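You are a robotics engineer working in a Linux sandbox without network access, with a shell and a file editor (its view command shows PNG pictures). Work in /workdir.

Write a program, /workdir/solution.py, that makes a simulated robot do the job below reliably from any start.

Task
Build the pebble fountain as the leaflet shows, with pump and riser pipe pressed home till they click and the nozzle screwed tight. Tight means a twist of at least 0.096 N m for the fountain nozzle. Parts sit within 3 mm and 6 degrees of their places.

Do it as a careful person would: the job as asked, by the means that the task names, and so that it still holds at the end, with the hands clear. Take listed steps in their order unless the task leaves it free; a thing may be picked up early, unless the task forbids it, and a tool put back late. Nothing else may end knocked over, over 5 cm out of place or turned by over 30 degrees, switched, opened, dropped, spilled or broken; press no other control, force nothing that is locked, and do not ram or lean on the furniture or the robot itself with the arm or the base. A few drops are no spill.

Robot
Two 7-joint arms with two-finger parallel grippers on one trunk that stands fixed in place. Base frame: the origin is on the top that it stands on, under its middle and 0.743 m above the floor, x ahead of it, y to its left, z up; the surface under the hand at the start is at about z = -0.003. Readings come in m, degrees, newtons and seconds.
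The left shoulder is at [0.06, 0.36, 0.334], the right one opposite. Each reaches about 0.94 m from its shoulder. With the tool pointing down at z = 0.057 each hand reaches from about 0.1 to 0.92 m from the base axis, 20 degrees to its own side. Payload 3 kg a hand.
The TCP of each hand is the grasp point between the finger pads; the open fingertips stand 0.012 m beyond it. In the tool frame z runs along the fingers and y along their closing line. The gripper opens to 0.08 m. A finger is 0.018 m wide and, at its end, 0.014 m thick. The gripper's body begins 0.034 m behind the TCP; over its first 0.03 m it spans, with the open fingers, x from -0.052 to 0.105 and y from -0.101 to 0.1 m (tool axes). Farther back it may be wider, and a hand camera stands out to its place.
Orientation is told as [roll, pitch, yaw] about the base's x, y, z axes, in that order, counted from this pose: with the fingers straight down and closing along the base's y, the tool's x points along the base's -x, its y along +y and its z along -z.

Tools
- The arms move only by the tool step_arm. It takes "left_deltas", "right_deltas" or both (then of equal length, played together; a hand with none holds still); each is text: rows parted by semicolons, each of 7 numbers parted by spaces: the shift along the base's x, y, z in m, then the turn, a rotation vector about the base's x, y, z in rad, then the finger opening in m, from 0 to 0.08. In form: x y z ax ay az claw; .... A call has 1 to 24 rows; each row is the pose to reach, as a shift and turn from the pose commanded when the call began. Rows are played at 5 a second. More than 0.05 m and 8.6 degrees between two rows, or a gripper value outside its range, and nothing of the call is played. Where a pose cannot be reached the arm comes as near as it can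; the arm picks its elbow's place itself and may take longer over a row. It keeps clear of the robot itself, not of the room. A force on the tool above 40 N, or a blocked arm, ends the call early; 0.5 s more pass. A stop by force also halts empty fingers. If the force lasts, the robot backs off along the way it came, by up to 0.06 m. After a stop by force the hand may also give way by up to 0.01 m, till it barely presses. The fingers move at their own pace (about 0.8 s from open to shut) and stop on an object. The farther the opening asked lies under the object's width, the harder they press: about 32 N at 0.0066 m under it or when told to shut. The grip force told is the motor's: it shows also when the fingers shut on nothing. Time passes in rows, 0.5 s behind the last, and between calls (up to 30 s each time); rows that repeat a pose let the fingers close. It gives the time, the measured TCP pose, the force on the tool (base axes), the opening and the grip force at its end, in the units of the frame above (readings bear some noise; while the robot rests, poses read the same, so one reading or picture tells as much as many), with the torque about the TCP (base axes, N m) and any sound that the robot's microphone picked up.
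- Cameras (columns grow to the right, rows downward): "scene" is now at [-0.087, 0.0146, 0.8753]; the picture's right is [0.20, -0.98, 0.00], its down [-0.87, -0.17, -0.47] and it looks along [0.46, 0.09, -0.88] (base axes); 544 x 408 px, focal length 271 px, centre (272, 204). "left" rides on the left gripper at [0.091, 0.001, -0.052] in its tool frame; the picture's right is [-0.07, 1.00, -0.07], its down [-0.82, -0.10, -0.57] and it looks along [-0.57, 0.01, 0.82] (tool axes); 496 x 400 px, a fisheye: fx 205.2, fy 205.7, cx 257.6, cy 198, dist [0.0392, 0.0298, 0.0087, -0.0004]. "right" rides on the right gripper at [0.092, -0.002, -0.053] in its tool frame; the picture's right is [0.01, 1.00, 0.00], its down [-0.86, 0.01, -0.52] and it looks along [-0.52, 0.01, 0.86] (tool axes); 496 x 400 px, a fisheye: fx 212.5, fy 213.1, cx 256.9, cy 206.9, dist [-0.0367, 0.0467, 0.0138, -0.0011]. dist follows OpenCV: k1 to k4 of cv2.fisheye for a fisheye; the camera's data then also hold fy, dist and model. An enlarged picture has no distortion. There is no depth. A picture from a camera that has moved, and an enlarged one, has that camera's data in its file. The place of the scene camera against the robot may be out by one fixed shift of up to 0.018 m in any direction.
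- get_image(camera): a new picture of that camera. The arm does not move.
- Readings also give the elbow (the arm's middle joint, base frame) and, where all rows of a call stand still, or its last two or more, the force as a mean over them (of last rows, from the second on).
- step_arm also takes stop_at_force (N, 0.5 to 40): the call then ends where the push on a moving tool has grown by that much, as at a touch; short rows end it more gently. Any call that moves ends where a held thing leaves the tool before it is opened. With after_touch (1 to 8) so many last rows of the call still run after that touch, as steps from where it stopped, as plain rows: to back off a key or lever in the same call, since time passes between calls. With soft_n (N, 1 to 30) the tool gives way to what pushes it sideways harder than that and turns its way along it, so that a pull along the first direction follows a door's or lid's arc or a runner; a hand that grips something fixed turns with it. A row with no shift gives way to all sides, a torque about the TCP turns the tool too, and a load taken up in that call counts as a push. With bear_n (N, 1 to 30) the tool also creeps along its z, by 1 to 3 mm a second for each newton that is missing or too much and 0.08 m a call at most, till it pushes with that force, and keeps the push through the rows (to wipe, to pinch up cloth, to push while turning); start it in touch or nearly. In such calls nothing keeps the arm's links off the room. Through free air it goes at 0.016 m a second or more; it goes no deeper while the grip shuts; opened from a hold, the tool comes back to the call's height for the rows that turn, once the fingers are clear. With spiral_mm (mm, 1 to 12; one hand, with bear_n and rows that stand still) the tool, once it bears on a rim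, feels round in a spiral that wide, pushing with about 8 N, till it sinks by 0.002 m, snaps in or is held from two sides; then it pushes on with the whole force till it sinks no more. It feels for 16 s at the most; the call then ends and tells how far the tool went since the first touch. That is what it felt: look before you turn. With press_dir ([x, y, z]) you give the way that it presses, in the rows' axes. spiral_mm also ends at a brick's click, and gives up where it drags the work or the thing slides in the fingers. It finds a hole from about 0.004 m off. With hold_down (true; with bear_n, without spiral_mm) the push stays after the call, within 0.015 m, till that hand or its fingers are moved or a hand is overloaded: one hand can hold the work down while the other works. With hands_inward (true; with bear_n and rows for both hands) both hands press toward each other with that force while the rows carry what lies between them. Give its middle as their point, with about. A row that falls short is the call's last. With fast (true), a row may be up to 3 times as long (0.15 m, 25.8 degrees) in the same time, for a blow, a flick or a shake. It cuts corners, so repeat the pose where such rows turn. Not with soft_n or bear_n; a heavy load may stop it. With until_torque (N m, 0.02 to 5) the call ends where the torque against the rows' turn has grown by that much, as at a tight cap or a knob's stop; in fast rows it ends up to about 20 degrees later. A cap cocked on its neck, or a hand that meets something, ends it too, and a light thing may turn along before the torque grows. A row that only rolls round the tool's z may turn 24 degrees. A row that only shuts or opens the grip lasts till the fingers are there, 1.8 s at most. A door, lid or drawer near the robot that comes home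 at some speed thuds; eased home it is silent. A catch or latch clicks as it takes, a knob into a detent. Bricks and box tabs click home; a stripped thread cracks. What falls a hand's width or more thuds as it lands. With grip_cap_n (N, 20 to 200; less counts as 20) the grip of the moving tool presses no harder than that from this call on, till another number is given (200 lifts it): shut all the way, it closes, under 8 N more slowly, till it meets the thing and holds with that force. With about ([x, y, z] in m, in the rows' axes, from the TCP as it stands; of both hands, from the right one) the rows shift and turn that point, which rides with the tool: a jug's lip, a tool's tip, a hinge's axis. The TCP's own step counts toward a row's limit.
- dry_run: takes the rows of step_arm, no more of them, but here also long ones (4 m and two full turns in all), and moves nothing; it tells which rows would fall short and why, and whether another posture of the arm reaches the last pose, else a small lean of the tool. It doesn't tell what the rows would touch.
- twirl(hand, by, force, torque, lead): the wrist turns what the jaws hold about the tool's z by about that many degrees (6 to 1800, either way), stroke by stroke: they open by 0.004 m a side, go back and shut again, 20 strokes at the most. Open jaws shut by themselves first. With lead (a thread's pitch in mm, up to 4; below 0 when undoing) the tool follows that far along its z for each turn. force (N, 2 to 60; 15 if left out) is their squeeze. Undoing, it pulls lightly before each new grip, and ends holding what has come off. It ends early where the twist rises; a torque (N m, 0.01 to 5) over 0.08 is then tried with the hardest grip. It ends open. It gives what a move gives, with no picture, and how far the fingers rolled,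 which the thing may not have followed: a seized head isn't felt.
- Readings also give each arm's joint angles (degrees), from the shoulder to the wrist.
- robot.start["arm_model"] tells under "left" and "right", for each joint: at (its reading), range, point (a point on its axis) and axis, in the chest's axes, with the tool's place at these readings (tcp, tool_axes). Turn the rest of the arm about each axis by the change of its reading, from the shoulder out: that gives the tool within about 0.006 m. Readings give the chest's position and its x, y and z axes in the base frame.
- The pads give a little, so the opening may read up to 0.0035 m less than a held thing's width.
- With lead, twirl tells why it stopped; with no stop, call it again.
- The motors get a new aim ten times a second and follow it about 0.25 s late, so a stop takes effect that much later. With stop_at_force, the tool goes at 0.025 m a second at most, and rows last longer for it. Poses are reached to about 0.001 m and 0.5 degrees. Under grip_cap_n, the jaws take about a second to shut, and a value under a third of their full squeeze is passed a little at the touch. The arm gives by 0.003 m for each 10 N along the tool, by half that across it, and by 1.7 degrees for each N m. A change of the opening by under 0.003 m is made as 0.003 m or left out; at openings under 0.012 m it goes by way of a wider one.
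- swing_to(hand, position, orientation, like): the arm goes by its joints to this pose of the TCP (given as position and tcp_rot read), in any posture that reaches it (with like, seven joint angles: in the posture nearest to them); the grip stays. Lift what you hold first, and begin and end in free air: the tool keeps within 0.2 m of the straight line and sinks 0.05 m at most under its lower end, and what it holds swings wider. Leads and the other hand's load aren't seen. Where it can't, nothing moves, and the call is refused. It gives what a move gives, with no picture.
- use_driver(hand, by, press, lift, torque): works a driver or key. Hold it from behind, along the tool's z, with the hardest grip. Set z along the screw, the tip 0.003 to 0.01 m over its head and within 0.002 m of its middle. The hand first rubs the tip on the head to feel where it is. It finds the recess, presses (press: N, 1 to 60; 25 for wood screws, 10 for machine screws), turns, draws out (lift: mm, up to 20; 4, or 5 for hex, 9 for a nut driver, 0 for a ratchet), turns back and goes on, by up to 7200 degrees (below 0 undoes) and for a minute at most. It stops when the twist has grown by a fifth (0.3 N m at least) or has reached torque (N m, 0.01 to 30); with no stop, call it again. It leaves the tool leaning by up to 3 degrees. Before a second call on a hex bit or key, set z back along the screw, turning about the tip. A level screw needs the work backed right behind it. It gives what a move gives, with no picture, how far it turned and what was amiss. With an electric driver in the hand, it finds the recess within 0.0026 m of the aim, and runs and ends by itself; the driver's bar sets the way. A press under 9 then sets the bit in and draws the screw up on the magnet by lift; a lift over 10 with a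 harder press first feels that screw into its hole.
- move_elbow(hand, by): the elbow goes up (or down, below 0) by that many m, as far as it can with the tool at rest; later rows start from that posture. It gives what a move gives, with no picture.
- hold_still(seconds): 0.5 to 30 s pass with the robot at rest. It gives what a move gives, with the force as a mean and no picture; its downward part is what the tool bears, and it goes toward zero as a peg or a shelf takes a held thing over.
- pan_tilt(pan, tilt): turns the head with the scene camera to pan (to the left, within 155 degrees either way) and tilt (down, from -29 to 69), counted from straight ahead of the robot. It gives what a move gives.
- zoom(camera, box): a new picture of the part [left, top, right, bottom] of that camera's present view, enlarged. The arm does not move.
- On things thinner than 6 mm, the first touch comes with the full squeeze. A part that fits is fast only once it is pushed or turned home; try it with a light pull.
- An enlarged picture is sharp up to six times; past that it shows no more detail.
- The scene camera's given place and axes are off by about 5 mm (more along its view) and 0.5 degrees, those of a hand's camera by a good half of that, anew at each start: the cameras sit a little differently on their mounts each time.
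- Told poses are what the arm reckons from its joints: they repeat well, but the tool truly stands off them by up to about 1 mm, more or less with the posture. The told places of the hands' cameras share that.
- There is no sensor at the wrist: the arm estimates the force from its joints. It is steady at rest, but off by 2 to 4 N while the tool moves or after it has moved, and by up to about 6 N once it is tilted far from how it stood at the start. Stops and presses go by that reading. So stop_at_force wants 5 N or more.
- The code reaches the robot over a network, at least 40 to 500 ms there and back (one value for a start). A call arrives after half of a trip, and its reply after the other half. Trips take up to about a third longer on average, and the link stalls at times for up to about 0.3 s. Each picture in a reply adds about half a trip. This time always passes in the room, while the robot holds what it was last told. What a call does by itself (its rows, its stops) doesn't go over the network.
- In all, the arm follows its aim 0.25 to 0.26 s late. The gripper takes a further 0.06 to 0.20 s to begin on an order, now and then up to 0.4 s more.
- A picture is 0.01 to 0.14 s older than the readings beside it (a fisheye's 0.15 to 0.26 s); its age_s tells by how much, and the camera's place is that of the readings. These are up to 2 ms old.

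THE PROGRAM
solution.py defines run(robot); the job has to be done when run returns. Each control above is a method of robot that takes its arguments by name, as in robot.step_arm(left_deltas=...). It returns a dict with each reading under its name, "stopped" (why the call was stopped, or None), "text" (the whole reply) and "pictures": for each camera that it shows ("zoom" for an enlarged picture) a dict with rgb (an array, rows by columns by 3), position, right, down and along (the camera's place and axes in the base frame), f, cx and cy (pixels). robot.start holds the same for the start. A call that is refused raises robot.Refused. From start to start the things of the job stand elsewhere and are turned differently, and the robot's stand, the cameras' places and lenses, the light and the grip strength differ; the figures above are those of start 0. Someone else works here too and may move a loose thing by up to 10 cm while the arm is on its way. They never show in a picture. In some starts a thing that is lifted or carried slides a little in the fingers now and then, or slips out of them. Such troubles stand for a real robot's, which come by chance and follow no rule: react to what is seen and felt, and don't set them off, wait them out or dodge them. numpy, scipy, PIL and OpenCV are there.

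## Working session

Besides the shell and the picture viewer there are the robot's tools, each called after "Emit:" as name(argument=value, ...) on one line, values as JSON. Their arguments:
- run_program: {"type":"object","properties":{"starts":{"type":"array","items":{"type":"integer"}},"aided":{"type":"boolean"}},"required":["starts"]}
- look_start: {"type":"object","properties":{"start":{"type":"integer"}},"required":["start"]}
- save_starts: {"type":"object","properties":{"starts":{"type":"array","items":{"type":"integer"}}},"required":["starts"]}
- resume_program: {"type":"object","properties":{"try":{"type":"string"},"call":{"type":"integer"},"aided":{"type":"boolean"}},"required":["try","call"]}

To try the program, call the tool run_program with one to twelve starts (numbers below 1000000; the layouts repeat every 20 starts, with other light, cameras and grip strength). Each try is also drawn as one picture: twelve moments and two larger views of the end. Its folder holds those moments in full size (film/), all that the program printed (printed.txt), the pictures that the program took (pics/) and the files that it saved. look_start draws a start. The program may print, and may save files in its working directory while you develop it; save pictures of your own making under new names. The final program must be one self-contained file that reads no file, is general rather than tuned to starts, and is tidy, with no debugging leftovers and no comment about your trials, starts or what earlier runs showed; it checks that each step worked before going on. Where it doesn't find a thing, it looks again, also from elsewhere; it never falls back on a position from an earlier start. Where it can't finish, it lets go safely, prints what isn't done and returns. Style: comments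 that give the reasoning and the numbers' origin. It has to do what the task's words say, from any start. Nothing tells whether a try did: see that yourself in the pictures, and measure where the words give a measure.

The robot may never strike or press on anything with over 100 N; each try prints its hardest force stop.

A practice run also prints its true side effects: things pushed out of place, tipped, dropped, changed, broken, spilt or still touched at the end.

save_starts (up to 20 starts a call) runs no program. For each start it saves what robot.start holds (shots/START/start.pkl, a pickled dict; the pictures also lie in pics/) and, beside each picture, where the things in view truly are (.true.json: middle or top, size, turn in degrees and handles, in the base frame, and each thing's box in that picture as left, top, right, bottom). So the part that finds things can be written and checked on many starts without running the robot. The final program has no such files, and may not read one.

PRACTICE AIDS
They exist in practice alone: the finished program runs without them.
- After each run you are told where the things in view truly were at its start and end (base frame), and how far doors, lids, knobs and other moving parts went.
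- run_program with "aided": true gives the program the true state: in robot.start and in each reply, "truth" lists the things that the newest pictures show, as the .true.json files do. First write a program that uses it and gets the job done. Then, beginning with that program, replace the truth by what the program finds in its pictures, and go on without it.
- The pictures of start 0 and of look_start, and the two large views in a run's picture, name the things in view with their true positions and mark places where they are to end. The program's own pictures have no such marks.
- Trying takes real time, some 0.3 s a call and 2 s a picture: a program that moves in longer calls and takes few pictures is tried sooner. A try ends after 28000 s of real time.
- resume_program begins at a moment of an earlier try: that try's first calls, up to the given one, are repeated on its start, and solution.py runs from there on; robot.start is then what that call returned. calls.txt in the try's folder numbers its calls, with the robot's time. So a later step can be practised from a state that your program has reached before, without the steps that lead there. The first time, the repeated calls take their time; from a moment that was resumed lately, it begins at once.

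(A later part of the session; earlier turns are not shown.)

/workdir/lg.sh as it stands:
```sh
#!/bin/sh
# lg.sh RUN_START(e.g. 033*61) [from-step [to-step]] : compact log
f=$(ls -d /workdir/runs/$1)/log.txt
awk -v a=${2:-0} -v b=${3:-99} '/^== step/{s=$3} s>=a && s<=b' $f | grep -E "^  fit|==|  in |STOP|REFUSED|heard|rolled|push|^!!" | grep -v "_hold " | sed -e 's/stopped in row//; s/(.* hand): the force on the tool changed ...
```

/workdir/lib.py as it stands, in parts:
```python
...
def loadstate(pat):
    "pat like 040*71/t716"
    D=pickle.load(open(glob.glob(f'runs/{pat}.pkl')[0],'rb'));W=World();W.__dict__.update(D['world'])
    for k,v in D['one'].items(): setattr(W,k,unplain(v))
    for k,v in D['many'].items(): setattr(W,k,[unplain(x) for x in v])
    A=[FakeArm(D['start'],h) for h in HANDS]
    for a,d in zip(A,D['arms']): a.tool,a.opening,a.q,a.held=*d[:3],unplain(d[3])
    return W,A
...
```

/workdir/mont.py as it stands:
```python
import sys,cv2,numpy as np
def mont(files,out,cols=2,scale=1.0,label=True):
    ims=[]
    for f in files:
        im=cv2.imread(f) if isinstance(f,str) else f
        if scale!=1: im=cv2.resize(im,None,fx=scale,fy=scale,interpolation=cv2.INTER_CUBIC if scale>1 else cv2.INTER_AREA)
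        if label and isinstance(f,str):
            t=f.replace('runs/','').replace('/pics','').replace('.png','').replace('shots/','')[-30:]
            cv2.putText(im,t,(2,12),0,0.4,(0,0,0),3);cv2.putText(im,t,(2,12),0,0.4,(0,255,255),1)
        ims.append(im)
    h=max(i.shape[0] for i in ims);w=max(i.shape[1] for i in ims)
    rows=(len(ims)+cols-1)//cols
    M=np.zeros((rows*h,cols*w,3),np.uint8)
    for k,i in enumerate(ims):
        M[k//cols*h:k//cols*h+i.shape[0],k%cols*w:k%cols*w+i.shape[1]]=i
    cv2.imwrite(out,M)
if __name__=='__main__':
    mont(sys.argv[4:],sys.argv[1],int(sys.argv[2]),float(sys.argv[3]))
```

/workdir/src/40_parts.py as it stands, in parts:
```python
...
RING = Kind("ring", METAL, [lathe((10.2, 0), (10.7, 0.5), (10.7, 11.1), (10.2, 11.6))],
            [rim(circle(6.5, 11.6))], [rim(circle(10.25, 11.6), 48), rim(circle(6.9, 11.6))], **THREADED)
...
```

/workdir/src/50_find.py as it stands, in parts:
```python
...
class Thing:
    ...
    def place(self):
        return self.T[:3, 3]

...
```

```bash
cd /workdir && cat src/60_plan.py
```

```text
# ---------------------------------------------------------------- planning

PARKED = np.array([-35.0, -35, 0, 130, 0, 85, 0])  # folded up and swung outward, for either arm
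AT_EASE = np.array([0.0, 20, 0, 120, 0, 60, -45])
HOVER = 0.09    # m above its work from where a hand takes its first look
PLAY = 0.004    # m between a part and each open finger
KEEP_OFF, SQUEEZE = 0.036, 0.018  # m: the robot stops so far from its own body, or up to so much nearer
MOST_FALL = 0.015  # m that a part may be let fall on the mat, if the hand can go no lower
EASY = 6        # what a move costs that is made in postures with little strain
NO_LOAD = np.zeros((0, 4))
YAWS = np.arange(0, 360, 15)
ANY_LEAN = (0, 10, -10, 20, -20, 30, -30, 45, 52, 60)  # beyond these, the camera or the housing meets the table
FEW_LEANS = (0, 20, -20, 45)
# Ways to rest the fingers on a spot: their lean, and how far (m) they stay back from it.
TOUCHES = ((0, 0), (-25, 0), (25, 0), (45, 0), (52, 0), (56, 0.002), (59, 0.006))
RIGHTING = (60, 75, 45, 90, -60, -75, -45)     # against the axis of a part that lies, so 90 is an upright hand

# Where a hand works: the tool's pose, the height above it at which swings end, and the postures up there.
Station = namedtuple("Station", "arm tool rise postures strain")
# Taking a part at a station and bringing it to a goal: through the air, or dragged along the ground.
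Move = namedtuple("Move", "cost part take goal dragged")


@lru_cache(maxsize=None)
def hand_skin(opening_mm):
    """Points on the hand, and the room (m) to be left under each: only the fingers feel a touch."""
    palm, pads = skin(PALM, 0.008), skin(fingers(opening_mm / 1000), 0.005)
    return np.r_[palm, pads], np.r_[np.full(len(palm), 0.003), np.zeros(len(pads))]


def look_up(heights, step, points):
    cell = np.clip(np.rint((points[..., :2] - MAP_FROM) / step), 0, np.array(heights.shape) - 1).astype(int)
    return heights[cell[..., 0], cell[..., 1]]


def stamp(heights, cloud, margin):
    hull = cv2.convexHull(np.float32(cloud[:, :2]))
    grown = (hull + circle(margin, 0, 12)[:, :2] - MAP_FROM).reshape(-1, 2)
    corners = cv2.convexHull(np.int32(16 * grown[:, ::-1] / FINE))
    cv2.fillConvexPoly(heights, corners, cloud[:, 2].max() + 0.0005, shift=4)


def load_balls(part, tool):
    """Spheres round a held part, in the tool's frame."""
    points = apply(inverse(tool), skin(part.boxes(), 0.02))
    return balls(list(0.025 * np.unique(np.rint(points / 0.025), axis=0)), 0.02)


def tips_height(tool):
    return apply(tool, rectangle(FINGER_HALF_WIDTH, 0, FINGER_TIP))[:, 2].min()


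def width_across(part, tool):
    """How wide the part is where the fingers close on it."""
    cloud = np.concatenate([solid for solid in part.solids() if solid[:, 2].max() > tips_height(tool)]) - tool[:3, 3]
    contour = along_loop(cloud[cv2.convexHull(np.float32(1000 * cloud[:, :2]), returnPoints=False)[:, 0]], 100, UP)[0]
    closing = tool[:3, 1]
    return np.ptp(contour[abs(contour @ np.cross(closing, UP)) < FINGER_HALF_WIDTH + 0.002] @ closing)


def opening_for(part, tool):
    return max(0.028, width_across(part, tool) + 2 * PLAY)


def grip_on(part, yaw, lean):
    """The tool's pose with the fingers' lowest edge at the part's grip height, beside its middle."""
    a = np.radians(abs(lean))
    height = part.kind.grip * part.scale / 1000 + FINGER_TIP * np.cos(a) + FINGER_HALF_WIDTH * np.sin(a)
    # 3 mm toward the wrist at full lean: that centres the pads' lowest corners, and the pipe passes the palm.
    return part.T @ upright([0, 0, 0], yaw) @ pose([0.003 * lean / 45, 0, height], tool_axes(0, lean))


def equivalents(thing):
    """All poses in which a part looks as it does in this one."""
    return [thing.T @ upright([0, 0, 0], yaw) for yaw in YAWS if yaw % (thing.kind.period or 1) == 0]


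def ends_of(thing):
    """A part that lies as the upright sort, with each end that may count as its top."""
    return [thing.at(T).whole for T in equivalents(thing)]


class Planner:
    """Plans against a map of heights, so a hand that is clear at its work is clear all the way up."""

    def __init__(self, world, arms, leave_out=None, doubtful=0.01):
        self.world, self.arms = world, arms
        self.floors, self.known = {}, {}
        ratio = round(COARSE / FINE)
        rough = world.surroundings()
        rough = np.maximum(rough, cv2.dilate(rough * (rough > 0.05), disc(doubtful / COARSE)))
        self.heights = np.float32(world.table + look_up(rough, COARSE, map_cells(FINE, 0)))
        if leave_out and leave_out.kind.whole in world.fallen:
            # Low clutter round a fallen part is the part itself, or the wood on which it lies.
            around = np.full_like(self.heights, -1)
            stamp(around, np.concatenate(leave_out.solids()) + 0.03 * UP, 0.035)
            low = self.heights < around
            self.heights[low] = np.minimum(self.heights[low], leave_out.place[2])
        if world.basin:
            stamp(self.heights, world.basin.solids()[0], 0.002)
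            for hollow in HOLLOWS:
                stamp(self.heights, apply(world.basin.T, hollow * world.scale / 1000), 0)
        # Loose things have only been seen from afar, to about 5 mm.
        solids = [(solid[:, 2].max(), solid, margin)
                  for things, margin in ((world.built(), 0.0015), ([world.board] + world.loose, 0.004))
                  for thing in things if thing not in (None, leave_out) for solid in thing.solids()]
        for leaflet, share in product(world.leaflets, np.linspace(0, 1, 60)):  # a ramp, with its prop behind
            back, half, top = LEAFLET_FACE[3] * leaflet.scale / 1000
            stair = apply(leaflet.T, rectangle(back, half, share * top, (1 + share) * back))
            solids.append((stair[0, 2], stair, 0.004 + 0.008 * share))
        tops = np.full_like(self.heights, world.table)
        for _, solid, margin in sorted(solids, key=first):
            stamp(tops, solid, margin)
        self.heights = np.maximum(self.heights, tops)
        self.coarse = cv2.dilate(self.heights, np.ones((ratio, ratio), np.uint8))[::ratio, ::ratio]

    def lift_needed(self, tool, opening):
        """How far the hand has to stay above this pose."""
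        key = round(1000 * opening), tuple(np.round(tool, 4).ravel())
            points, room = hand_skin(key[0])
            points = apply(tool, points)
            self.known[key] = max(0.0, np.max(look_up(self.heights, FINE, points) + room - points[:, 2]))

    def passes(self, part):
        """Whether a carried part is 8 mm above all that is under it."""
        points = skin(part.boxes(), 0.008)
        return np.all(points[:, 2] > look_up(self.heights, FINE, points) + 0.008)

    def sunk(self, spheres):
        """How far each sphere of each posture would have to rise to keep about 15 mm off all on the map."""
        depths = -spheres[..., 2]
        sizes = np.rint((spheres[:1, :, 3].ravel() + 0.015) / COARSE).astype(int)
        for size in set(sizes):
            if size not in self.floors:
                steps = np.arange(-size, size + 1)
                bowl = COARSE * np.sqrt(np.maximum(size**2 - steps**2 - steps[:, None]**2, 0))
                self.floors[size] = ndimage.grey_dilation(self.coarse, footprint=disc(size), structure=bowl)
            depths[:, sizes == size] += look_up(self.floors[size], COARSE, spheres[:, sizes == size])
        return depths

    def aloft(self, spheres):
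        return np.all(self.sunk(spheres) < 0, 1)

    def margins(self, arm, q, load=None):
        """For each posture: whether it keeps off the room, and what it has to spare to its joints' ends and the robot.

        Without `load`, the hand may be down at its work."""
        T, upper, fore = arm_balls(arm.kinematics, q)
        hand = hand_balls(T, NO_LOAD if load is None else load)
        links = np.concatenate([upper, fore], 1)
        pairs = ((links, arm.neighbour), (hand, arm.neighbour), (hand, arm.stand), (hand, upper), (fore, arm.stand),
                 (fore[:, 5:], upper[:, :2]))
        # The robot goes right up to the post, whose spheres are generous at its foot, where only the hand comes.
        gaps = [gap(*pair) for pair in pairs] + [gap(links, POST_BALLS) + 0.006, gap(hand, POST_BALLS) + 0.026]
        spare = np.c_[(arm.kinematics.slack(q) - 4) / 100, np.column_stack(gaps) - KEEP_OFF,
                      3 * berth(carried(T, HAND_OUTLINE)) - SQUEEZE]
        # The first two spheres are the shoulder, which only turns on the spot.
        return self.aloft(links[:, 2:]) & (load is None or self.aloft(hand)), spare

    def rise_needed(self, tool, least, load):
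        """How far straight up the hand has to go before it may swing."""
        spheres = hand_balls(tool[None], load, 0.01)
        over_all = self.world.table + TALLEST + spheres[..., 3] - spheres[..., 2]  # no height helps with the wall
        return max(least, np.minimum(self.sunk(spheres), over_all).max() + 0.005)

    def station(self, arm, tool, least=HOVER, load=NO_LOAD):
        """The postures from which this arm can go straight down to a pose; None if there are none."""
        key = arm, round(least, 3), len(load) > 0, tuple(np.round(tool, 3).ravel())
            kinematics, rise = arm.kinematics, self.rise_needed(tool, least, load)
            q = kinematics.postures(tool)
            strain = np.zeros(len(q))
            for lift, carrying in ((0, None), (rise / 2, None), (rise / 2, load)):
                if not len(q):
                    break
                q = np.nan_to_num(kinematics.follow(q, lift * UP), nan=999) if lift else q
                clear, spare = self.margins(arm, q, carrying)
                squeezed = -spare.min(1, initial=0) / SQUEEZE
                clear &= squeezed < 1
                q = q[clear]
                strain = np.maximum(strain[clear], kinematics.strain(q, AT_EASE) + 10 * squeezed[clear])
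            strain += np.minimum(abs(q - arm.q).max(1) / 40, 1) + abs(q - arm.q).sum(1) / 1000
            strain += 8 * sum(np.allclose(tool[:2], T[:2], atol=[0.3] * 3 + [0.03]) for T in arm.failures)
            self.known[key] = Station(arm, tool, rise, q[np.argsort(strain)[:8]], strain.min()) if len(q) else None

    def can_sidestep(self, arm, tool, offset):
        """Whether the hand, which is straight above `tool`, can carry its part from there sideways."""
        down = arm.kinematics.follow(arm.q, (tool - arm.tool)[:3, 3])
        q = np.nan_to_num(np.r_[down, arm.kinematics.follow(np.nan_to_num(down), offset)], nan=999)
        clear, spare = self.margins(arm, q)
        return clear[1] and np.all(spare[1] >= np.minimum(spare[0], 0)) and all(
            self.lift_needed(shifted(T, -0.01 * UP), arm.width) == 0 and self.passes(arm.part(T))
            for T in (shifted(tool, share * offset) for share in (1, 0.67, 0.33)))

    def passable(self, arm, path, load):
        """Whether straight lines in joint space through some postures are clear, and nowhere tighter than their ends."""
        legs = [np.linspace(a, b, 2 + int(abs(b - a).max() / 2)) for a, b in zip(path, path[1:])]
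        clear, spare = self.margins(arm, np.concatenate(legs), load)
        # An arm that already stands too near something in the room gets 10 degrees to come clear.
        clear[:6] |= not clear[0]
        return clear.all() and np.all(spare > spare[[0, -1]].min(0, initial=0.003) - 0.003)

    def ways(self, arm, goals, load, rng, direct):
        """Paths to try: straight, then over the top, then along two trees that grow from both ends."""
        def moved(q, by):
            there = arm.kinematics.follow(q, by)[0]
            return there if np.isfinite(there).all() else q

        def nearest(tree, q):
            return min(tree, key=lambda branch: np.linalg.norm(branch[-1] - q))

        for goal, by in product(goals[:4 * direct], (0, 0.1, 0.2, 0.3)):
            yield [arm.q, moved(arm.q, by * UP), moved(goal, by * UP), goal]
        trees = [[arm.q]], [[goal] for goal in goals]
        for q in arm.trail[::-1]:  # the way by which it came may be the only way out
            if self.passable(arm, [trees[0][-1][-1], q], load):
                trees[0].append(trees[0][-1] + [q])
        for k in range(800):
            tree, other = trees[k % 2], trees[1 - k % 2]
            branch = tree[rng.integers(len(tree))]
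            if rng.random() < 0.4:
                q = moved(branch[-1], rng.normal([0, 0, 0.04], 0.07))
            else:  # folded up, an arm has room to turn any way
                folded = PARKED + np.r_[rng.uniform(-30, 110), rng.normal(0, 50 * rng.random(), 6)]
                branch = nearest(tree, folded) if rng.random() < 0.5 else branch
                q = branch[-1] + min(1, 1.3 * rng.random()) * (folded - branch[-1])
            clear, spare = self.margins(arm, q, load)
            root, tip = arm.kinematics.forward([branch[0], q])[0][:, 2, 3]
            if clear[0] and spare.min() > 0 and tip > min(root, 0.3) and self.passable(arm, [branch[-1], q], load):
                tree.append(branch + [q])
                yield (tree[-1] + nearest(other, q)[::-1])[::-1 if k % 2 else 1]

    def route(self, arm, goals, load, rng, direct):
        """Postures to pass from the present one to one of the goals."""
        for path in self.ways(arm, goals, load, rng, direct):
            if self.passable(arm, path, load):
                for skip in range(len(path) - 2, 0, -1):
                    if direct and self.passable(arm, [path[skip - 1], path[skip + 1]], load):
                        del path[skip]
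                return path[1:]
        raise Trouble(f"the {arm.hand} arm finds no clear way")

    def takes(self, part, leans, step=15):
        """Stations for taking the part, `step` degrees apart, each with the fingers' opening and their load."""
        kind = part.kind
        for lean, yaw, along in product(leans, range(0, 360, max(step, kind.grip_period)), kind.grip_shifts):
            grip = shifted(grip_on(part, yaw, lean), along * part.T[:3, 0] / 1000)
            # On a part that lies on its side, only some of them come from above with the fingers level.
            if abs(grip[2, 1]) > 0.06 or grip[2, 2] > -0.6:
                continue
            opening = opening_for(part, grip)
            higher = self.lift_needed(grip, opening)
            if opening <= WIDEST and higher <= np.ptp(part.solids()[0][:, 2]) / (2 if kind in SHEER else 4):
                grip = shifted(grip, higher * UP)
                load = load_balls(part, grip)
                for arm in self.arms:
                    station = self.station(arm, grip, self.rise_needed(grip, HOVER, load))
                    if station:
                        yield station._replace(strain=station.strain + 400 * higher + abs(along) / 30), opening, load

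    def touches(self, spot, shifts):
        """Stations for resting the shut fingers on a spot, with room for some shifts from there."""
        for (lean, back), yaw in product(TOUCHES, YAWS):
            lowest_edge = upright(spot, yaw) @ pose([back, 0, 0], tool_axes(0, lean))
            tool = lowest_edge @ pose([np.sign(lean) * FINGER_HALF_WIDTH, 0, -FINGER_TIP])
            if all(self.lift_needed(shifted(tool, by), 0) < 0.002 for by in shifts):
                yield from filter(None, (self.station(arm, tool) for arm in self.arms))

    def delivery(self, arm, tool, opening, load, most_drop=0.0, clearance=0.0):
        """The station for letting go of a part, as near above this pose as the hand fits."""
        drop = self.lift_needed(tool, opening)
        if drop > most_drop + 0.0005:
            return None
        station = self.station(arm, shifted(tool, drop * UP), clearance - drop + 0.05, load)
        return station and station._replace(strain=station.strain + 50 * drop)

    def transfer(self, part, goal, leans, step=15, **limits):
        """The easiest way for one hand to carry a part to a goal."""
        best, sources = None, [part] if part.kind is goal.kind else ends_of(part)
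        for rank, lean in enumerate(leans):
            if best and best.cost < EASY + rank:  # easy enough: the later leans are second choices
                break
            for source in sources:
                for (take, opening, load), T in product(self.takes(source, [lean], step), equivalents(goal)):
                    leave = self.delivery(take.arm, T @ inverse(source.T) @ take.tool, opening, load, **limits)
                    if leave and (not best or take.strain + leave.strain + rank < best.cost):
                        best = Move(take.strain + leave.strain + rank, part, take, goal, False)
        return best

    def laid_out(self, part, yaws):
        """The part put down on bare mat, turned in each of some ways; the roomiest and handiest places first."""
        cells = map_cells(COARSE, self.world.table)
        bare = (self.coarse < self.world.table + 0.001) & self.world.bare
        for x, y, radius in ROBOT_FEET:
            bare &= np.linalg.norm(cells[..., :2] - [x, y], axis=2) > radius
        room = COARSE * ndimage.distance_transform_edt(bare)
        merit = np.minimum(room, 0.11) - 0.12 * np.linalg.norm(cells[..., :2] - [0.4, 0], axis=2)
        merit[room < 0.02] = -np.inf
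        while np.isfinite(merit.max()):
            spot = cells.reshape(-1, 3)[merit.argmax()]
            merit[np.linalg.norm(cells - spot, axis=2) < 0.1] = -np.inf
            for laid in (part.at(upright(spot, yaw)) for yaw in yaws):
                if look_up(room, COARSE, skin(laid.boxes(), COARSE)).min() > 0:
                    yield laid

    def limits(self, seat):
        """How far the part may drop into its seat, and from how high above it has to come."""
        entry = max(thing.top for thing in [self.world.basin] + self.world.built() if thing.overlaps(seat))
        return dict(most_drop=seat.kind.drop / 1000, clearance=entry - seat.place[2])

    def fitting(self, part, seat):
        """A move that brings the part straight to its seat."""
        return self.transfer(part, seat, RIGHTING if part.kind.tipped else part.kind.leans, **self.limits(seat))

    def layings(self, part, seat):
        """Moves that lay the part out in the open, on its feet or as it lies, and turned to suit the next move."""
        ways = [(end, RIGHTING, 15, MOST_FALL) for end in ends_of(part) if part.kind.tipped]
        ways.append((part, ANY_LEAN, 15 if any(self.takes(part, ANY_LEAN)) else 5, 0))
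        for source, leans, step, fall in ways:
            turns = np.array([0, 90, 45, -45, -90, 135, -135, 180])[:source.kind.period // 45 or 1]
            most = 8 * len(turns) * any(self.takes(source, leans, step))
            for staged in islice(self.laid_out(source, yaw_of(seat.T) + turns), most):
                later = self.fitting(staged, seat)
                if source.kind.tipped and not later:
                    later = self.transfer(staged, seat.at(staged.T), RIGHTING, most_drop=MOST_FALL)
                move = later and self.transfer(part, staged, leans, step, most_drop=fall + 0.002)
                if move:
                    yield move._replace(cost=move.cost + later.cost + EASY * (later.goal is not seat))

    def staging(self, part, seat):
        """The easiest of those moves; the longer it has looked, the less it asks."""
        best = None
        for count, move in enumerate(self.layings(part, seat)):
            best = min(best or move, move, key=first)
            if best.cost < 2 * EASY + 3 + count + max(0, best.take.strain - EASY):  # no place mends a hard take
                break
        return best

    def dragging(self, part, seat):
        """A move that slides the part, under the shut fingers, to where a hand can take it with ease."""
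        if part.kind is PIPE or not any(self.touches(part.summit, [0 * UP])):  # the pipe would topple
            return None
        underside = skin(part.boxes(), 0.004)
        for by in np.concatenate([circle(radius, 0, 16) for radius in (0.03, 0.06, 0.1, 0.15)]):
            shifts, goal = np.linspace(0 * by, by, 9), part.at(shifted(part.T, by))
            uneven = np.mean(abs(look_up(self.heights, FINE, underside + shifts[:, None]) - part.place[2]) > 0.005, 1)
            if uneven.max() > uneven[0] or not any(take.strain < EASY for take, *_ in self.takes(goal, FEW_LEANS, 30)):
                continue
            # The more the fingers lean, the sooner they slide off.
            rated = [(at.strain + 10 * (1 + at.tool[2, 2]), at) for at in self.touches(part.summit, shifts)]
            for cost, station in sorted(rated, key=first):
                postures = station.postures
                for share in (0.25, 0.5, 1):
                    there = station.arm.kinematics.follow(postures, share * by - station.rise * UP)
                    clear, spare = self.margins(station.arm, np.nan_to_num(there, nan=999))
                    postures = postures[clear & np.all(spare > (share / 2 - 1) * SQUEEZE, 1)]
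                if len(postures):
                    cost += EASY * (2.5 + 3 * part.kind.tipped)  # for the moves still to come
                    return Move(cost, part, station._replace(postures=postures), goal, True)
        return None
```

```bash
cd /workdir && sed -n 620,650p runs/055_start171/log.txt | cut -c1-130 | grep -v look_at; grep -n '!!' runs/055_start144/log.txt; W=130 ./lg.sh '055*144' 8 8 | head -40
```

```text
647 1182 jaws<let_go r [314.   59.3 176.2] F [0.1, -1.8, 1.6] w 0.0503 0.0  
648 1184 move<rise r [313.3  58.9 226. ] F [1.4, -1.5, -0.8] w 0.0503 0.1  
649 1186 withdraw<travel<visit r [313.4  58.9 234. ] F [0.8, -1.9, -1.9] w 0.0503 0.0  
  fit 11_084_lie black pebble sup 0.93/0.87 mv [-0.   0.  -1.5  0.1] at [314.6  57.3 150.6] -77.2 sc 1.013
  in lie [-0.62  1.   -1.53] 0.14
== step 12 ring call 653 cpu 109 loose 7
  in plan 35.4 drag left lean 59 [ 0.08  0.24 -0.01] [ 0.06  0.22 -0.01] 7s
654 1202 swing_to<travel<park<visit<fetch r [ 494.8 -255.2  421.1] F [0.7, -0.9, 2.0] w 0.0503 0.1  
655 1204 swing_to<travel<park<visit<fetch r [ 359.2 -568.   481.5] F [-0.2, -1.4, 0.7] w 0.0503 0.0  
!! the left arm finds no clear way
656 1228 survey<_run_code<_run_module_as_main r [ 359.2 -568.1  481.5] F [-0.2, -1.3, 0.8] w 0.0503 0.1  
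== step 12 ring call 682 cpu 154 loose 7
  in plan 37.0 drag right lean 59 [ 0.08  0.24 -0.01] [ 0.06  0.22 -0.01] 8s
683 1283 swing_to<travel<park<visit<fetch l [357.8 569.1 482.4] F [-0.8, 0.1, -0.7] w 0.0798 0.1  
!! the right arm finds no clear way
684 1306 survey<_run_code<_run_module_as_main r [ 358.4 -568.9  482.1] F [-0.1, -0.7, 1.3] w 0.0503 0.0  
107:!! the fingers did not close on the filter
504:!! the ring slipped out of the fingers
694:!! no ring can be reached
736:!! no ring can be reached
1093:!! the tea light has shifted in the fingers
== step 8 ring call 517 cpu 117 loose 11
060_examine0 0.87/0.76 mv [ 0.4 0.2 -0.9] at [512. 426.3 -6.8] 0.0 sc 0.997
061_take 0.97/0.90 mv [ 0.1 -0.1 -0.7 -0.2] at [511.8 426.2 -6.6] 0.0 sc 0.995
531 910 withdraw<travel<visit l [512.9 424. 251.5] F [1.7, -1.9, -2.1] w 0.0 20.6 STOP 9 (left hand): the held thing left the tool
!! the ring slipped out of the fingers
== step 8 ring call 560 cpu 140 loose 11
 in kinds [0.79 0.21 0.12]
062_examine0 0.91/0.79 mv [ 0.7 0.2 -0.9] at [342.5 433.2 2.7] 0.0 sc 0.997
063_take 0.87/0.75 mv [-0.1 -0.1 -0.8 -0.2] at [342.7 433.1 2.9] 0.0 sc 0.995
065_whole 1.00/0.95 mv [-0.4 0.1 0.1 -0. ] at [226.6 113.8 -5.8] -175.2 sc 0.997
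066_seat 0.97/0.77 mv [-0.5 -0.3 -1. ] at [226.5 113.4 32. ] -175.1 sc 0.997
 in ring: left 0.2 short 0.0 depth 93.4 off [-0.47 -0.29 -0.96] 0.00 err [-0.37 -0.2 ] [ 0.16 0.13 -0.09]
```

```bash
cd /workdir && W=130 ./lg.sh '055*144' 12 12 | head -20; W=130 ./lg.sh '055*171' 12 12 | tail -12;  sed -n 1083,1100p runs/055_start144/log.txt | cut -c1-130; cat > tmp/q.py <<'E'
exec(open('lib.py').read())
for pat in glob.glob('runs/055_start144/t*.pkl')+glob.glob('runs/055_start171/t6*.pkl'):
    W,A=loadstate(pat[5:-4]);print(pat,[(t.kind.tipped,t.place.round(3).tolist(),round(t.quality,2)) for t in W.loose if t.kind.whole is RING])
E
./py tmp/q.py
```

```text
== step 12 ring call 726 cpu 157 loose 7
 in plan none ring
!! no ring can be reached
== step 12 ring call 763 cpu 180 loose 7
 in plan none ring
087_examine0 0.96/0.82 mv [-0.8 0.6 -0.1] at [429.1 34.1 -6. ] -0.0 sc 0.997
088_take 0.96/0.81 mv [ 0.3 -0.1 -0.6 -0.2] at [429.3 34.6 -6.5] -0.0 sc 0.995
 in plan none ring
!! no ring can be reached
== step 12 ring call 824 cpu 209 loose 7
 in plan 11.1 fit left lean 45 [ 0.32 0.51 -0.01] [0.23 0.11 0.17] 0s
 in kinds [0.7 0.29 0.16]
089_examine0 0.85/0.70 mv [ 0.2 -0.5 -1.2] at [315.4 509. -7.1] -0.0 sc 0.997
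 in plan 10.9 fit left lean 45 [ 0.32 0.51 -0.01] [0.23 0.11 0.17] 0s
090_take 0.91/0.84 mv [-0.1 -0.1 -1. -0.3] at [315.3 508.9 -6.9] -0.0 sc 0.994
838 swing_to REFUSED it found no way there; nothing moved left [[-81.4, -60.8, 56.9, 157.7, -148.3, -31.0, 24.3]] [-24.0, -38.9, 4
092_whole 1.00/0.93 mv [-0.4 0.3 0.1 -0. ] at [226.6 114. -5.9] -175.2 sc 0.997
093_seat 0.97/0.73 mv [ 0.2 -0. -0.7] at [226.6 113.7 32.2] -175.1 sc 0.997
 in ring: left 0.5 short 0.0 depth 37.6 off [-0.39 -0.02 -0.75] -0.00 err [ 0.09 -0.02] [ 0.11 0.05 -0.09]
== step 12 ring call 710 cpu 199 loose 7
 in plan 31.4 drag left lean 59 [ 0.08 0.24 -0.01] [ 0.08 0.21 -0.01] 8s
085_examine0 0.98/0.91 mv [ 0.1 0.2 -0.7] at [ 76.2 241.7 -9.2] -0.0 sc 1.013
 in plan 34.0 drag left lean 56 [ 0.08 0.24 -0.01] [ 0.08 0.21 -0.01] 8s
722 1385 feel_down<drag<fetch l [ 77.8 235.4 18.5] F [1.2, 1.8, -0.2] w 0.0 14.9 STOP 8 
 in plan 14.4 fit right lean 45 [ 0.08 0.21 -0.01] [0.31 0.06 0.17] 4s
086_examine0 0.78/0.58 mv [ 0.5 0.1 -0.2] at [ 76.7 211.8 -8.7] -0.0 sc 1.013
 in plan 13.4 fit right lean 45 [ 0.08 0.21 -0.01] [0.31 0.06 0.17] 4s
087_take 0.91/0.70 mv [ 0.3 -0.4 0.1 0. ] at [ 76.9 211.4 -8.4] 0.0 sc 1.014
089_whole 0.71/0.68 mv [-0.7 -1.6 0.2 -0.1] at [306.7 57.4 -8.3] -92.4 sc 1.013
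090_seat 0.97/0.77 mv [ 1.1 -0.2 -0. ] at [314.5 58.1 31. ] -92.3 sc 1.013
 in ring: left 0.3 short 0.0 depth 38.2 off [ 7.06 -0.81 -0.01] 0.00 err [-0.16 -0.43] [ 0.36 -0.05 0.07]
  fit 18_140_whole tea light sup 1.00/0.95 mv [-0.1 -1.   0.2 -0.1] at [226.8 112.7  -5.7] -175.2 sc 0.997
  fit 18_141_seat tea light sup 0.80/0.50 mv [-0.4  0.  -0.4] at [139.4 105.6  50.1] -175.1 sc 0.997
1134 1925 move<feel_down<insert r [139.6 107.9 101.5] F [-0.1, 0.3, -1.1] w 0.0352 17.6  
1135 1926 feel_down<insert r [140.7 108.   93.8] F [-1.4, 0.8, 0.0] w 0.0352 16.7  
1136 1927 feel_down<insert r [140.  107.1  86.7] F [-0.7, 0.8, -0.4] w 0.0352 16.8  
1137 1928 feel_down<insert r [139.5 107.2  85.6] F [-0.9, 0.2, 0.1] w 0.0352 17.5 STOP stopped in row 4 (right hand): the force on
  in tea light: left 11.6 short 3.4 depth 9.6 off [ 1.36 -0.55 -0.39] 0.00 err [-0.87 -0.53] [ 0.13  0.15 -0.02]
1138 1930 move<rise<insert r [140.4 107.4 106.7] F [-0.1, 0.0, -2.4] w 0.0352 17.7  
  hold tea light: sup 0.25 clo 0.17 slid False 0.19 by [ 0.4   0.05 -0.25] [-0.  0.  0.]
  fit 18_142_hold tea light sup 0.25/0.17 mv [ 0.4  0.  -0.2] at [140.5 106.1  85.7] 49.8 sc 0.996
!! the tea light has shifted in the fingers
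1140 1932 withdraw<travel<visit r [140.4 107.4 259.9] F [-0.7, -0.7, -2.3] w 0.0352 16.3  
1141 1934 swing_to<travel<visit<lay_down<free_hands r [140.6 107.  361. ] F [-0.3, -0.2, -1.1] w 0.0352 17.2  
1142 1936 swing_to<travel<visit<lay_down<free_hands r [499.4 131.7  69.9] F [0.5, -0.3, -0.1] w 0.0352 16.4  
1143 1937 move<visit<lay_down r [500.6 130.7  69.9] F [-0.6, -0.8, -1.0] w 0.0352 17.1  
1144 1939 move<lay_down<free_hands r [500.  131.   59.8] F [0.0, -1.8, -1.5] w 0.0352 17.5  
1145 1940 move<feel_down<lay_down r [500.  131.9  59.9] F [-0.1, -2.0, -2.0] w 0.0352 16.4  
1146 1942 feel_down<lay_down<free_hands r [499.7 131.8  31.3] F [0.1, -0.8, -0.4] w 0.0352 17.0  
runs/055_start144/t531.pkl [(False, [0.342, 0.434, 0.004], np.float64(0.65)), (False, [0.316, 0.508, -0.006], np.float64(0.5))]
runs/055_start144/t726.pkl [(False, [0.316, 0.508, -0.006], np.float64(0.6))]
runs/055_start144/t132.pkl [(False, [0.342, 0.434, 0.004], np.float64(0.66)), (False, [0.51, 0.426, -0.006], np.float64(0.57)), (False, [0.316, 0.508, -0.006], np.float64(0.54)), (False, [0.457, 0.278, -0.006], np.float64(0.52))]
runs/055_start144/t1139.pkl []
runs/055_start144/t786.pkl [(False, [0.316, 0.508, -0.006], np.float64(0.61))]
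runs/055_start171/t683.pkl [(False, [0.076, 0.243, -0.009], np.float64(0.39))]
runs/055_start171/t655.pkl [(False, [0.076, 0.243, -0.009], np.float64(0.39))]
```

```bash
cd /workdir && cat src/55_world.py
```

```text
# ---------------------------------------------------------------- what is where

# Qualities of sightings. Chance matches reach about 0.3, so anything under SURE needs a close look.
LEAST_QUALITY, SURE, JUST_MOVED, CLOSE_UP = 0.15, 0.35, 0.5, 1.0
TALLEST = 0.32  # m: the leaflets stand higher than anything else on the table


def best_of(things):
    return max(things, key=lambda thing: thing.quality, default=None)


def grouped(sightings):
    """The sightings of each thing, best first."""
    groups = []
    for thing in sorted(sightings, key=lambda thing: -thing.quality):
        group = next((group for group in groups if thing.clashes(group[0])), None)
        if group:
            group.append(thing)
        elif thing.quality > LEAST_QUALITY:
            groups.append([thing])
    return groups


def share_out(sightings, kinds, mistaken):
    """Give each entry of `kinds` the thing that, over all pictures, looks most like it."""
    alike = [Thing(kind, thing.T, thing.scale, 0.7 * thing.quality)
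             for thing in sightings for kind in LOOK_ALIKES.get(thing.kind.whole, [])]
    groups = grouped(thing for thing in sightings + alike if thing.kind.whole in kinds
                     and not any(other.kind.whole is thing.kind.whole and other.clashes(thing) for other in mistaken))
    likeness = np.zeros((len(groups), len(kinds)))
    for row, group in zip(likeness, groups):
        row[:] = [sum(thing.quality**2 for thing in group if thing.kind.whole is kind) for kind in kinds]
        row *= group[0].quality**2 / row.max()
    return [best_of(thing for thing in groups[i] if thing.kind.whole is kinds[j])
            for i, j in zip(*optimize.linear_sum_assignment(-likeness)) if likeness[i, j] > LEAST_QUALITY**2]


def level_of(thing, height=None):
    """The corners of a flat thing's top, or of the level at some height (mm) in it."""
    x, y, top = thing.kind.solids[0].max(0)
    return apply(thing.T, rectangle(x, y, height or top) * thing.scale / 1000)


def spots_on(level):
    return np.linspace(np.linspace(level[0], level[1], 20), np.linspace(level[3], level[2], 20), 10).reshape(-1, 3)


def tints_at(spots, pictures):
    """The tints at those of some spots that the pictures show."""
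    return np.concatenate([p.sample(p.project(spots)[None], p.tints)[0][p.shows(spots)] for p in pictures])


def searches_on(level, pictures):
    """Searches for what stands on a plain, level surface."""
    for picture in pictures:
        tints = tints_at(spots_on(level), [picture])
        if len(tints) > 20:
            plain = picture.silhouette([level]) & against(picture.tints, np.median(tints, 0), WOOD_SPREAD)[1]
            # Its own narrow sides are ground, too.
            sides = disc(2.5 * pixels_per_mm(picture, level.mean(0)))
            bare = cv2.morphologyEx(np.uint8(picture.bare | plain), cv2.MORPH_CLOSE, sides)
            yield Search(picture, bare > 0, level[0, 2], level)


def lowest_view(picture, cells, clear, size):
    """For each cell, the least height at which the picture looks past it at `clear` pixels."""
    # Half a cell is taken off, so that thin rods cannot slip between the cells.
    clear = cv2.erode(np.uint8(clear), disc(5 * size)) > 0
    heights = np.full(len(cells), TALLEST, np.float32)
    for level in np.arange(0, TALLEST, COARSE):
        cut = np.flatnonzero(heights > level)
        cut = cut[picture.marked(cells[cut] + level * UP, clear)]
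        heights[cut[picture.shows(cells[cut] + level * UP, picture.robot)]] = level
    return heights


class World:
    """What the program knows of the table, the cameras and the state of the build."""

    def __init__(self):
        self.mounts = {camera: np.eye(4) for camera in HANDS + ("scene",)}
        self.mat = {}  # its tone, for each camera
        self.basin = self.board = self.clutter = self.bare = None
        self.loose, self.leaflets, self.first_pictures, self.first_parts = [], [], [], []
        self.mistaken = []  # sightings that a close look did not bear out
        self.hemmed_in = []  # places of parts that seem out of reach, where more views may clear the map
        self.fallen = set()  # the kinds that may lie on their side
        self.done = self.checked = 0  # how many parts have been put in, and how many steps are finished

    @property
    def table(self):
        return self.basin.place[2] if self.basin else 0.0  # the robot stands on the table's level

    @property
    def scale(self):
        return self.basin.scale

    def seated(self, step):
        """The part of a step where it belongs."""
        kind, x, z, yaw = step
        return Thing(kind, self.basin.T @ upright(np.array([x, 0, z]) * self.scale / 1000, yaw), self.scale)

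    def built(self):
        return [self.seated(step) for step in STEPS[:self.done]]

    def fitted(self, kind):
        return next(thing for thing in self.built() if thing.kind is kind)

    def take_back(self):
        """The last part is not in after all."""
        self.done -= 1
        self.fallen.add(STEPS[self.done][0])

    def sorts(self, kinds):
        """The ways in which parts of these kinds may stand or lie on level ground; a fallen pipe is sought apart."""
        sides = [side for kind in kinds if kind in self.fallen and kind is not PIPE for side in kind.sides]
        return list(dict.fromkeys([*kinds, *sides]))

    def things(self):
        return [thing for thing in (self.basin, self.board, *self.built(), *self.loose) if thing]

    def mark_ground(self, camera, pictures, anew=False):
        """Mark the mat in a whole picture and in enlarged parts of it, which have a colour cast of their own."""
        whole, cells = pictures[0], map_cells(COARSE, self.table).reshape(-1, 3)
        if anew or camera not in self.mat:
            self.mat[camera] = mat_tone(whole, self.table, self.mat.get(camera))
        whole.tints, whole.bare = against(tones(whole), self.mat[camera], MAT_SPREAD)
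        for picture in pictures[1:]:
            image, pixels = tones(picture), picture.project(cells[whole.marked(cells, whole.bare)])
            pixels = pixels[picture.holds(pixels)]
            tone = np.median(picture.sample(pixels[None], image)[0], 0) if len(pixels) > 50 else self.mat[camera]
            picture.tints, picture.bare = against(image, tone, MAT_SPREAD)
        return pictures

    def spot_basin(self, pictures, scales):
        """The best sighting of the basin, the same way round as before.

        At first its x axis is taken to the robot's right, as the leaflet shows it to a reader."""
        seen = best_of(thing for picture in pictures
                       for thing in Search(picture, picture.bare, self.table).sightings(BASIN, scales))
        if seen is None or seen.quality < LEAST_QUALITY:
            raise Trouble("the basin is not to be seen")
        before = yaw_of(self.basin.T) if self.basin else -90
        return seen.at(upright(seen.place, before + wrap(yaw_of(seen.T) - before, 180)))

    def reconcile(self, hand, fits):
        """Set the aim of a hand's camera so that its views of the basin agree; returns the basin as they show it."""
        mount = self.mounts[hand]

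        def unpack(x):
            return Thing(BASIN, upright(x[:3] / 1000, x[3]), x[4]), nudged(mount, np.r_[0, 0, 0, x[5:], 0])

        def misses(x):
            """In units of what an arm is out by from one posture to the next: 1 mm and a quarter of a degree."""
            basin, aimed = unpack(x)
            for fit in fits:
                carrier, eye = fit.pictures[0].carrier, fit.pictures[0].eye
                seen = pose(eye + (fit.T[:3, 3] - eye) * basin.scale / fit.scale, fit.T[:3, :3])
                miss = inverse(basin.T) @ carrier @ aimed @ inverse(carrier @ mount) @ seen
                yield from np.r_[1000 * miss[:3, 3], 4 * np.degrees(rotvec(miss[:3, :3]))]

        guess = np.r_[1000 * fits[0].T[:3, 3], yaw_of(fits[0].T), 1, 0, 0]
        best = optimize.least_squares(lambda x: list(misses(x)), guess)
        print('  in cal', best.x, '%.3f' % best.x[4], 1000 * mount[:3, 3], '%.1f' % abs(best.fun).max(), file=LOG)  #DEV
        if len(fits) < 3 or min(fit.support for fit in fits) < 0.6 or abs(best.fun).max() > 4:
            raise Trouble("the views of the basin do not agree")
        basin, self.mounts[hand] = unpack(best.x)
        return basin

    def line_up_scene(self, pictures):
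        """Correct the scene camera's place by the basin, which the hands have measured."""
        whole = pictures[0]
        seen = self.spot_basin([whole], self.scale * np.array([0.97, 1, 1.03]))
        eye = self.basin.place + (whole.eye - seen.place) * self.scale / seen.scale
        for picture in pictures:
            picture.remount(pose(apply(inverse(whole.carrier), eye)))
        Fit(BASIN.shape + BAYS, pictures, self.basin.T, self.scale, doubt(mount=(10, 0.3, 0.3)))
        self.mounts["scene"] = whole.mount

    def take_stock(self, pictures):
        """Find everything anew in the pictures of a survey, of which the first is the head's."""
        wholes = [picture for picture in pictures if picture.whole]
        seen = self.spot_basin(wholes, [self.scale])
        if seen.quality > SURE and not np.allclose(seen.T, self.basin.T, atol=[0.03] * 3 + [0.006]):
            self.basin.T = Fit(BASIN.shape, pictures, seen.T, self.scale, doubt(across=5, yaw=2), 5).T
        unscreened = list(map(copy, pictures))
        close = [picture for picture in unscreened if not picture.whole]
        for picture in pictures:
            picture.screens = picture.screens + [B for thing in [self.basin] + self.built() for B in thing.boxes()]
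        self.find_leaflets(pictures)
        kinds = [step[0] for step in STEPS[self.done:]]
        found = self.weighed(self.find_parts(kinds, pictures), close)
        apart = []
        if PIPE in kinds and PIPE in self.fallen:
            pipe = self.fallen_pipe(pictures, share_out(found, kinds, self.mistaken))
            if pipe.quality > LEAST_QUALITY:
                apart.append(pipe)
                kinds.remove(PIPE)
        if sum(thing.quality > SURE for thing in share_out(found, kinds, self.mistaken)) < len(kinds):
            found += self.weighed(self.strays([kind for kind in kinds if kind in self.fallen], close), close)
        self.loose = apart + share_out(found, kinds, self.mistaken)
        if not self.first_pictures:
            self.first_pictures, self.first_parts = unscreened, list(map(copy, self.loose))
        self.map_clutter(wholes)

    def fallen_pipe(self, pictures, parts):
        """A pipe that has fallen may lean on things at any slope, or have landed on its foot anywhere."""
        middle, axis, quality = copper_rod(pictures, self.first_pictures, self.table)
        print('  in rod %.2f' % quality, middle, axis, [(t.place, '%.2f' % t.quality) for t in parts if t.kind is PIPE], file=LOG)  #DEV
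        pipe = Thing(PIPE, upright([*middle[:2], self.table], 0), self.scale, quality)
        if abs(axis[2]) < 0.94:
            pipe.kind, pipe.T = LYING_PIPE, lying_along(middle, axis)
        else:
            for ground in filter(pipe.overlaps, [self.board, self.basin] + parts):
                if ground.kind in (BOARD, BASIN, DECK):
                    pipe.T[2, 3] = level_of(ground, BASIN_FLOOR * (ground is self.basin))[0, 2]
        return best_of([pipe] + [part for part in parts if part.kind is PIPE])

    def weighed(self, sightings, pictures):
        """What was not counted to the kit at first is less likely ours if it lay there then, or lies far off."""
        earlier = [picture for picture in self.first_pictures if not picture.whole]
        for thing in sightings:
            if self.first_parts and thing.quality > LEAST_QUALITY and not any(map(thing.clashes, self.first_parts)):
                then, now = (tints_at(thing.core(), some) for some in (earlier, pictures))
                old = len(then) and len(now) and np.linalg.norm((now.mean(0) - then.mean(0)) / WOOD_SPREAD) < 1
                if old or all(np.linalg.norm(thing.place - part.place) > 0.25 for part in self.first_parts):
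                    thing.quality *= 0.6
        return sightings

    def find_board(self, searches, pictures):
        """Other kits have such boards as well; ours is the one with the pipe on it."""
        found = []
        for board, *_ in grouped(thing for search in searches for thing in search.sightings(BOARD, [self.scale]))[:3]:
            board.T = best_fit(BOARD, pictures, [board.T], self.scale, doubt(5, yaw=3), 6).T
            pipes = [pipe.quality for search in searches_on(level_of(board), pictures)
                     for pipe in search.sightings(PIPE, [self.scale])]
            board.quality += 2 * max(pipes, default=0) + bool(self.board and self.board.overlaps(board))
            found.append(board)
        if not found:
            raise Trouble("the board that holds the pipe is not to be seen")
        self.board = best_of(found)

    def find_leaflets(self, pictures):
        self.leaflets = []
        for T, scale in islice(Search(pictures[0], pictures[0].bare, self.table).leaflets(), 2):
            fit = Fit(LEAFLET.shape, pictures, T, scale, doubt(across=10, yaw=3, size=3), 10)
            in_view = pictures[0].shows(model_edges(LEAFLET.shape, fit.T, fit.scale, pictures[0])[0]).mean()
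            self.debug = getattr(self, 'debug', []) + [round(fit.support * in_view, 2)]  #DEV
            if fit.support * in_view > (0.65 if self.leaflets else 0.45):  # a second one is mostly hidden
                self.leaflets.append(Thing(LEAFLET, fit.T, fit.scale))

    def find_parts(self, kinds, pictures):
        """Sightings of parts that lie free on the mat or on the board."""
        on_mat = [Search(picture, picture.bare, self.table) for picture in pictures]
        close = [picture for picture in pictures if not picture.whole]
        self.find_board(on_mat, close)
        on_board = list(searches_on(level_of(self.board), close))
        found = []
        for kind in self.sorts(kinds):
            for search in on_mat + on_board:
                if kind is DECK or not search.picture.whole:
                    found += [thing for thing in search.sightings(kind, [self.scale])
                              if thing.overlaps(self.board) == (search in on_board) and not thing.overlaps(self.basin)]
        self.all = found  #DEV
        return found

    def strays(self, kinds, pictures):
        """Sightings of parts that have fallen between known things, onto the deck, into the basin or onto wood."""
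        sure = [thing for thing in self.things() if thing.quality > SURE]
        top, decks = level_of(self.board), [thing for thing in sure if thing.kind is DECK]
        wood = np.median(tints_at(spots_on(top), pictures), 0)
        solids = FOOT_PLATES + [solid for thing in sure for solid in thing.solids()]
        grounds = {deck: searches_on(level_of(deck), pictures) for deck in decks}
        grounds[None] = chain((Search(p, p.bare | p.silhouette(solids), self.table) for p in pictures),
                              (Search(p, against(p.tints, wood, WOOD_SPREAD)[1], top[0, 2]) for p in pictures))
        if not any(map(self.basin.overlaps, decks)):
            grounds[self.basin] = searches_on(level_of(self.basin, BASIN_FLOOR), pictures)
        sorts = self.sorts(kinds)
        return [thing for ground in grounds if sorts for search in grounds[ground] for sort in sorts
                for thing in search.sightings(sort, [self.scale]) if thing.overlaps(ground or thing)
                and not any(thing.clashes(other) for other in sure if not ground or other is not self.basin)]

    def map_clutter(self, pictures):
        """Whatever is not known counts as tall, until a picture shows ground or a known thing behind it."""
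        cells = map_cells(COARSE, self.table).reshape(-1, 3)
        known = [solid for thing in self.things() if thing.quality > SURE for solid in thing.solids()]
        wood = self.board and np.median(tints_at(spots_on(level_of(self.board)), pictures), 0)
        over_mat, over_wood = [], []
        for picture in pictures:
            size = pixels_per_mm(picture, picture.eye * [1, 1, 0])
            clear = picture.bare | picture.silhouette(known, 2 + 9 * size)
            over_mat.append(lowest_view(picture, cells, clear, size))
            if self.board:
                lightness = cv2.morphologyEx(picture.tints[..., 2], cv2.MORPH_GRADIENT, disc(1))
                flat = (np.linalg.norm((picture.tints - wood) / WOOD_SPREAD, axis=2) < 1) & (lightness < 0.15)
                flat = cv2.dilate(cv2.erode(np.uint8(flat), disc(8 * size)), disc(2 + 12 * size)) > 0
                over_wood.append(lowest_view(picture, cells, clear | flat, size))
        heights = np.min(over_mat, 0)
        if over_wood:  # plain wood in two pictures is a board, with at most some small parts on it
            heights = np.minimum(heights, np.maximum(np.sort(over_wood, 0)[1], 0.02))
        bare = np.any([picture.marked(cells, picture.bare) & picture.shows(cells) for picture in pictures], 0)
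        self.clutter, self.bare = (x.reshape(map_cells(COARSE, 0).shape[:2]) for x in (heights, bare))

    def surroundings(self):
        """Heights above the table on the coarse map: the clutter, and the wall along the mat's far edge."""
        cells = map_cells(COARSE, 0)[..., :2]
        patches = ndimage.label(ndimage.binary_opening(self.bare, iterations=2))[0]
        near = patches[(patches > 0) & (abs(cells[..., 0] - 0.25) < 0.2)]
        mat = cv2.approxPolyDP(cv2.convexHull(np.float32(cells[np.isin(patches, near)])), COARSE, True)[:, 0]
        normals = (np.roll(mat, -1, 0) - mat)[:, ::-1] * [1, -1]
        ahead = unit(normals[np.argmax(normals[:, 0])])
        axes = np.array([ahead, ahead[::-1] * [-1, 1]]).T
        beyond, before = cells @ axes - (mat @ axes).max(0), (mat @ axes).min(0) - cells @ axes
        heights = self.clutter.copy()
        # Nothing stands on the table's rim, in the gap beside it or on the robot's side of it.
        heights[(before[..., 0] > -0.03) | (beyond[..., 0] > -0.01) | (abs(before[..., 1] - 0.02) < 0.06)] = 0
        for x, y, radius in ROBOT_FEET:
            heights[np.linalg.norm(cells - [x, y], axis=2) < radius] = 0
        for leaflet in self.leaflets:  # their shape is known better than the map has it
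            x, y, _ = np.moveaxis(apply(inverse(leaflet.T), map_cells(COARSE, 0)), 2, 0)
            heights[(x > -0.03) & (abs(y) < 0.03 + LEAFLET_FACE[0, 1] * leaflet.scale / 1000)] = 0
        heights[beyond[..., 0] > 0.005] = 9
        return heights
```

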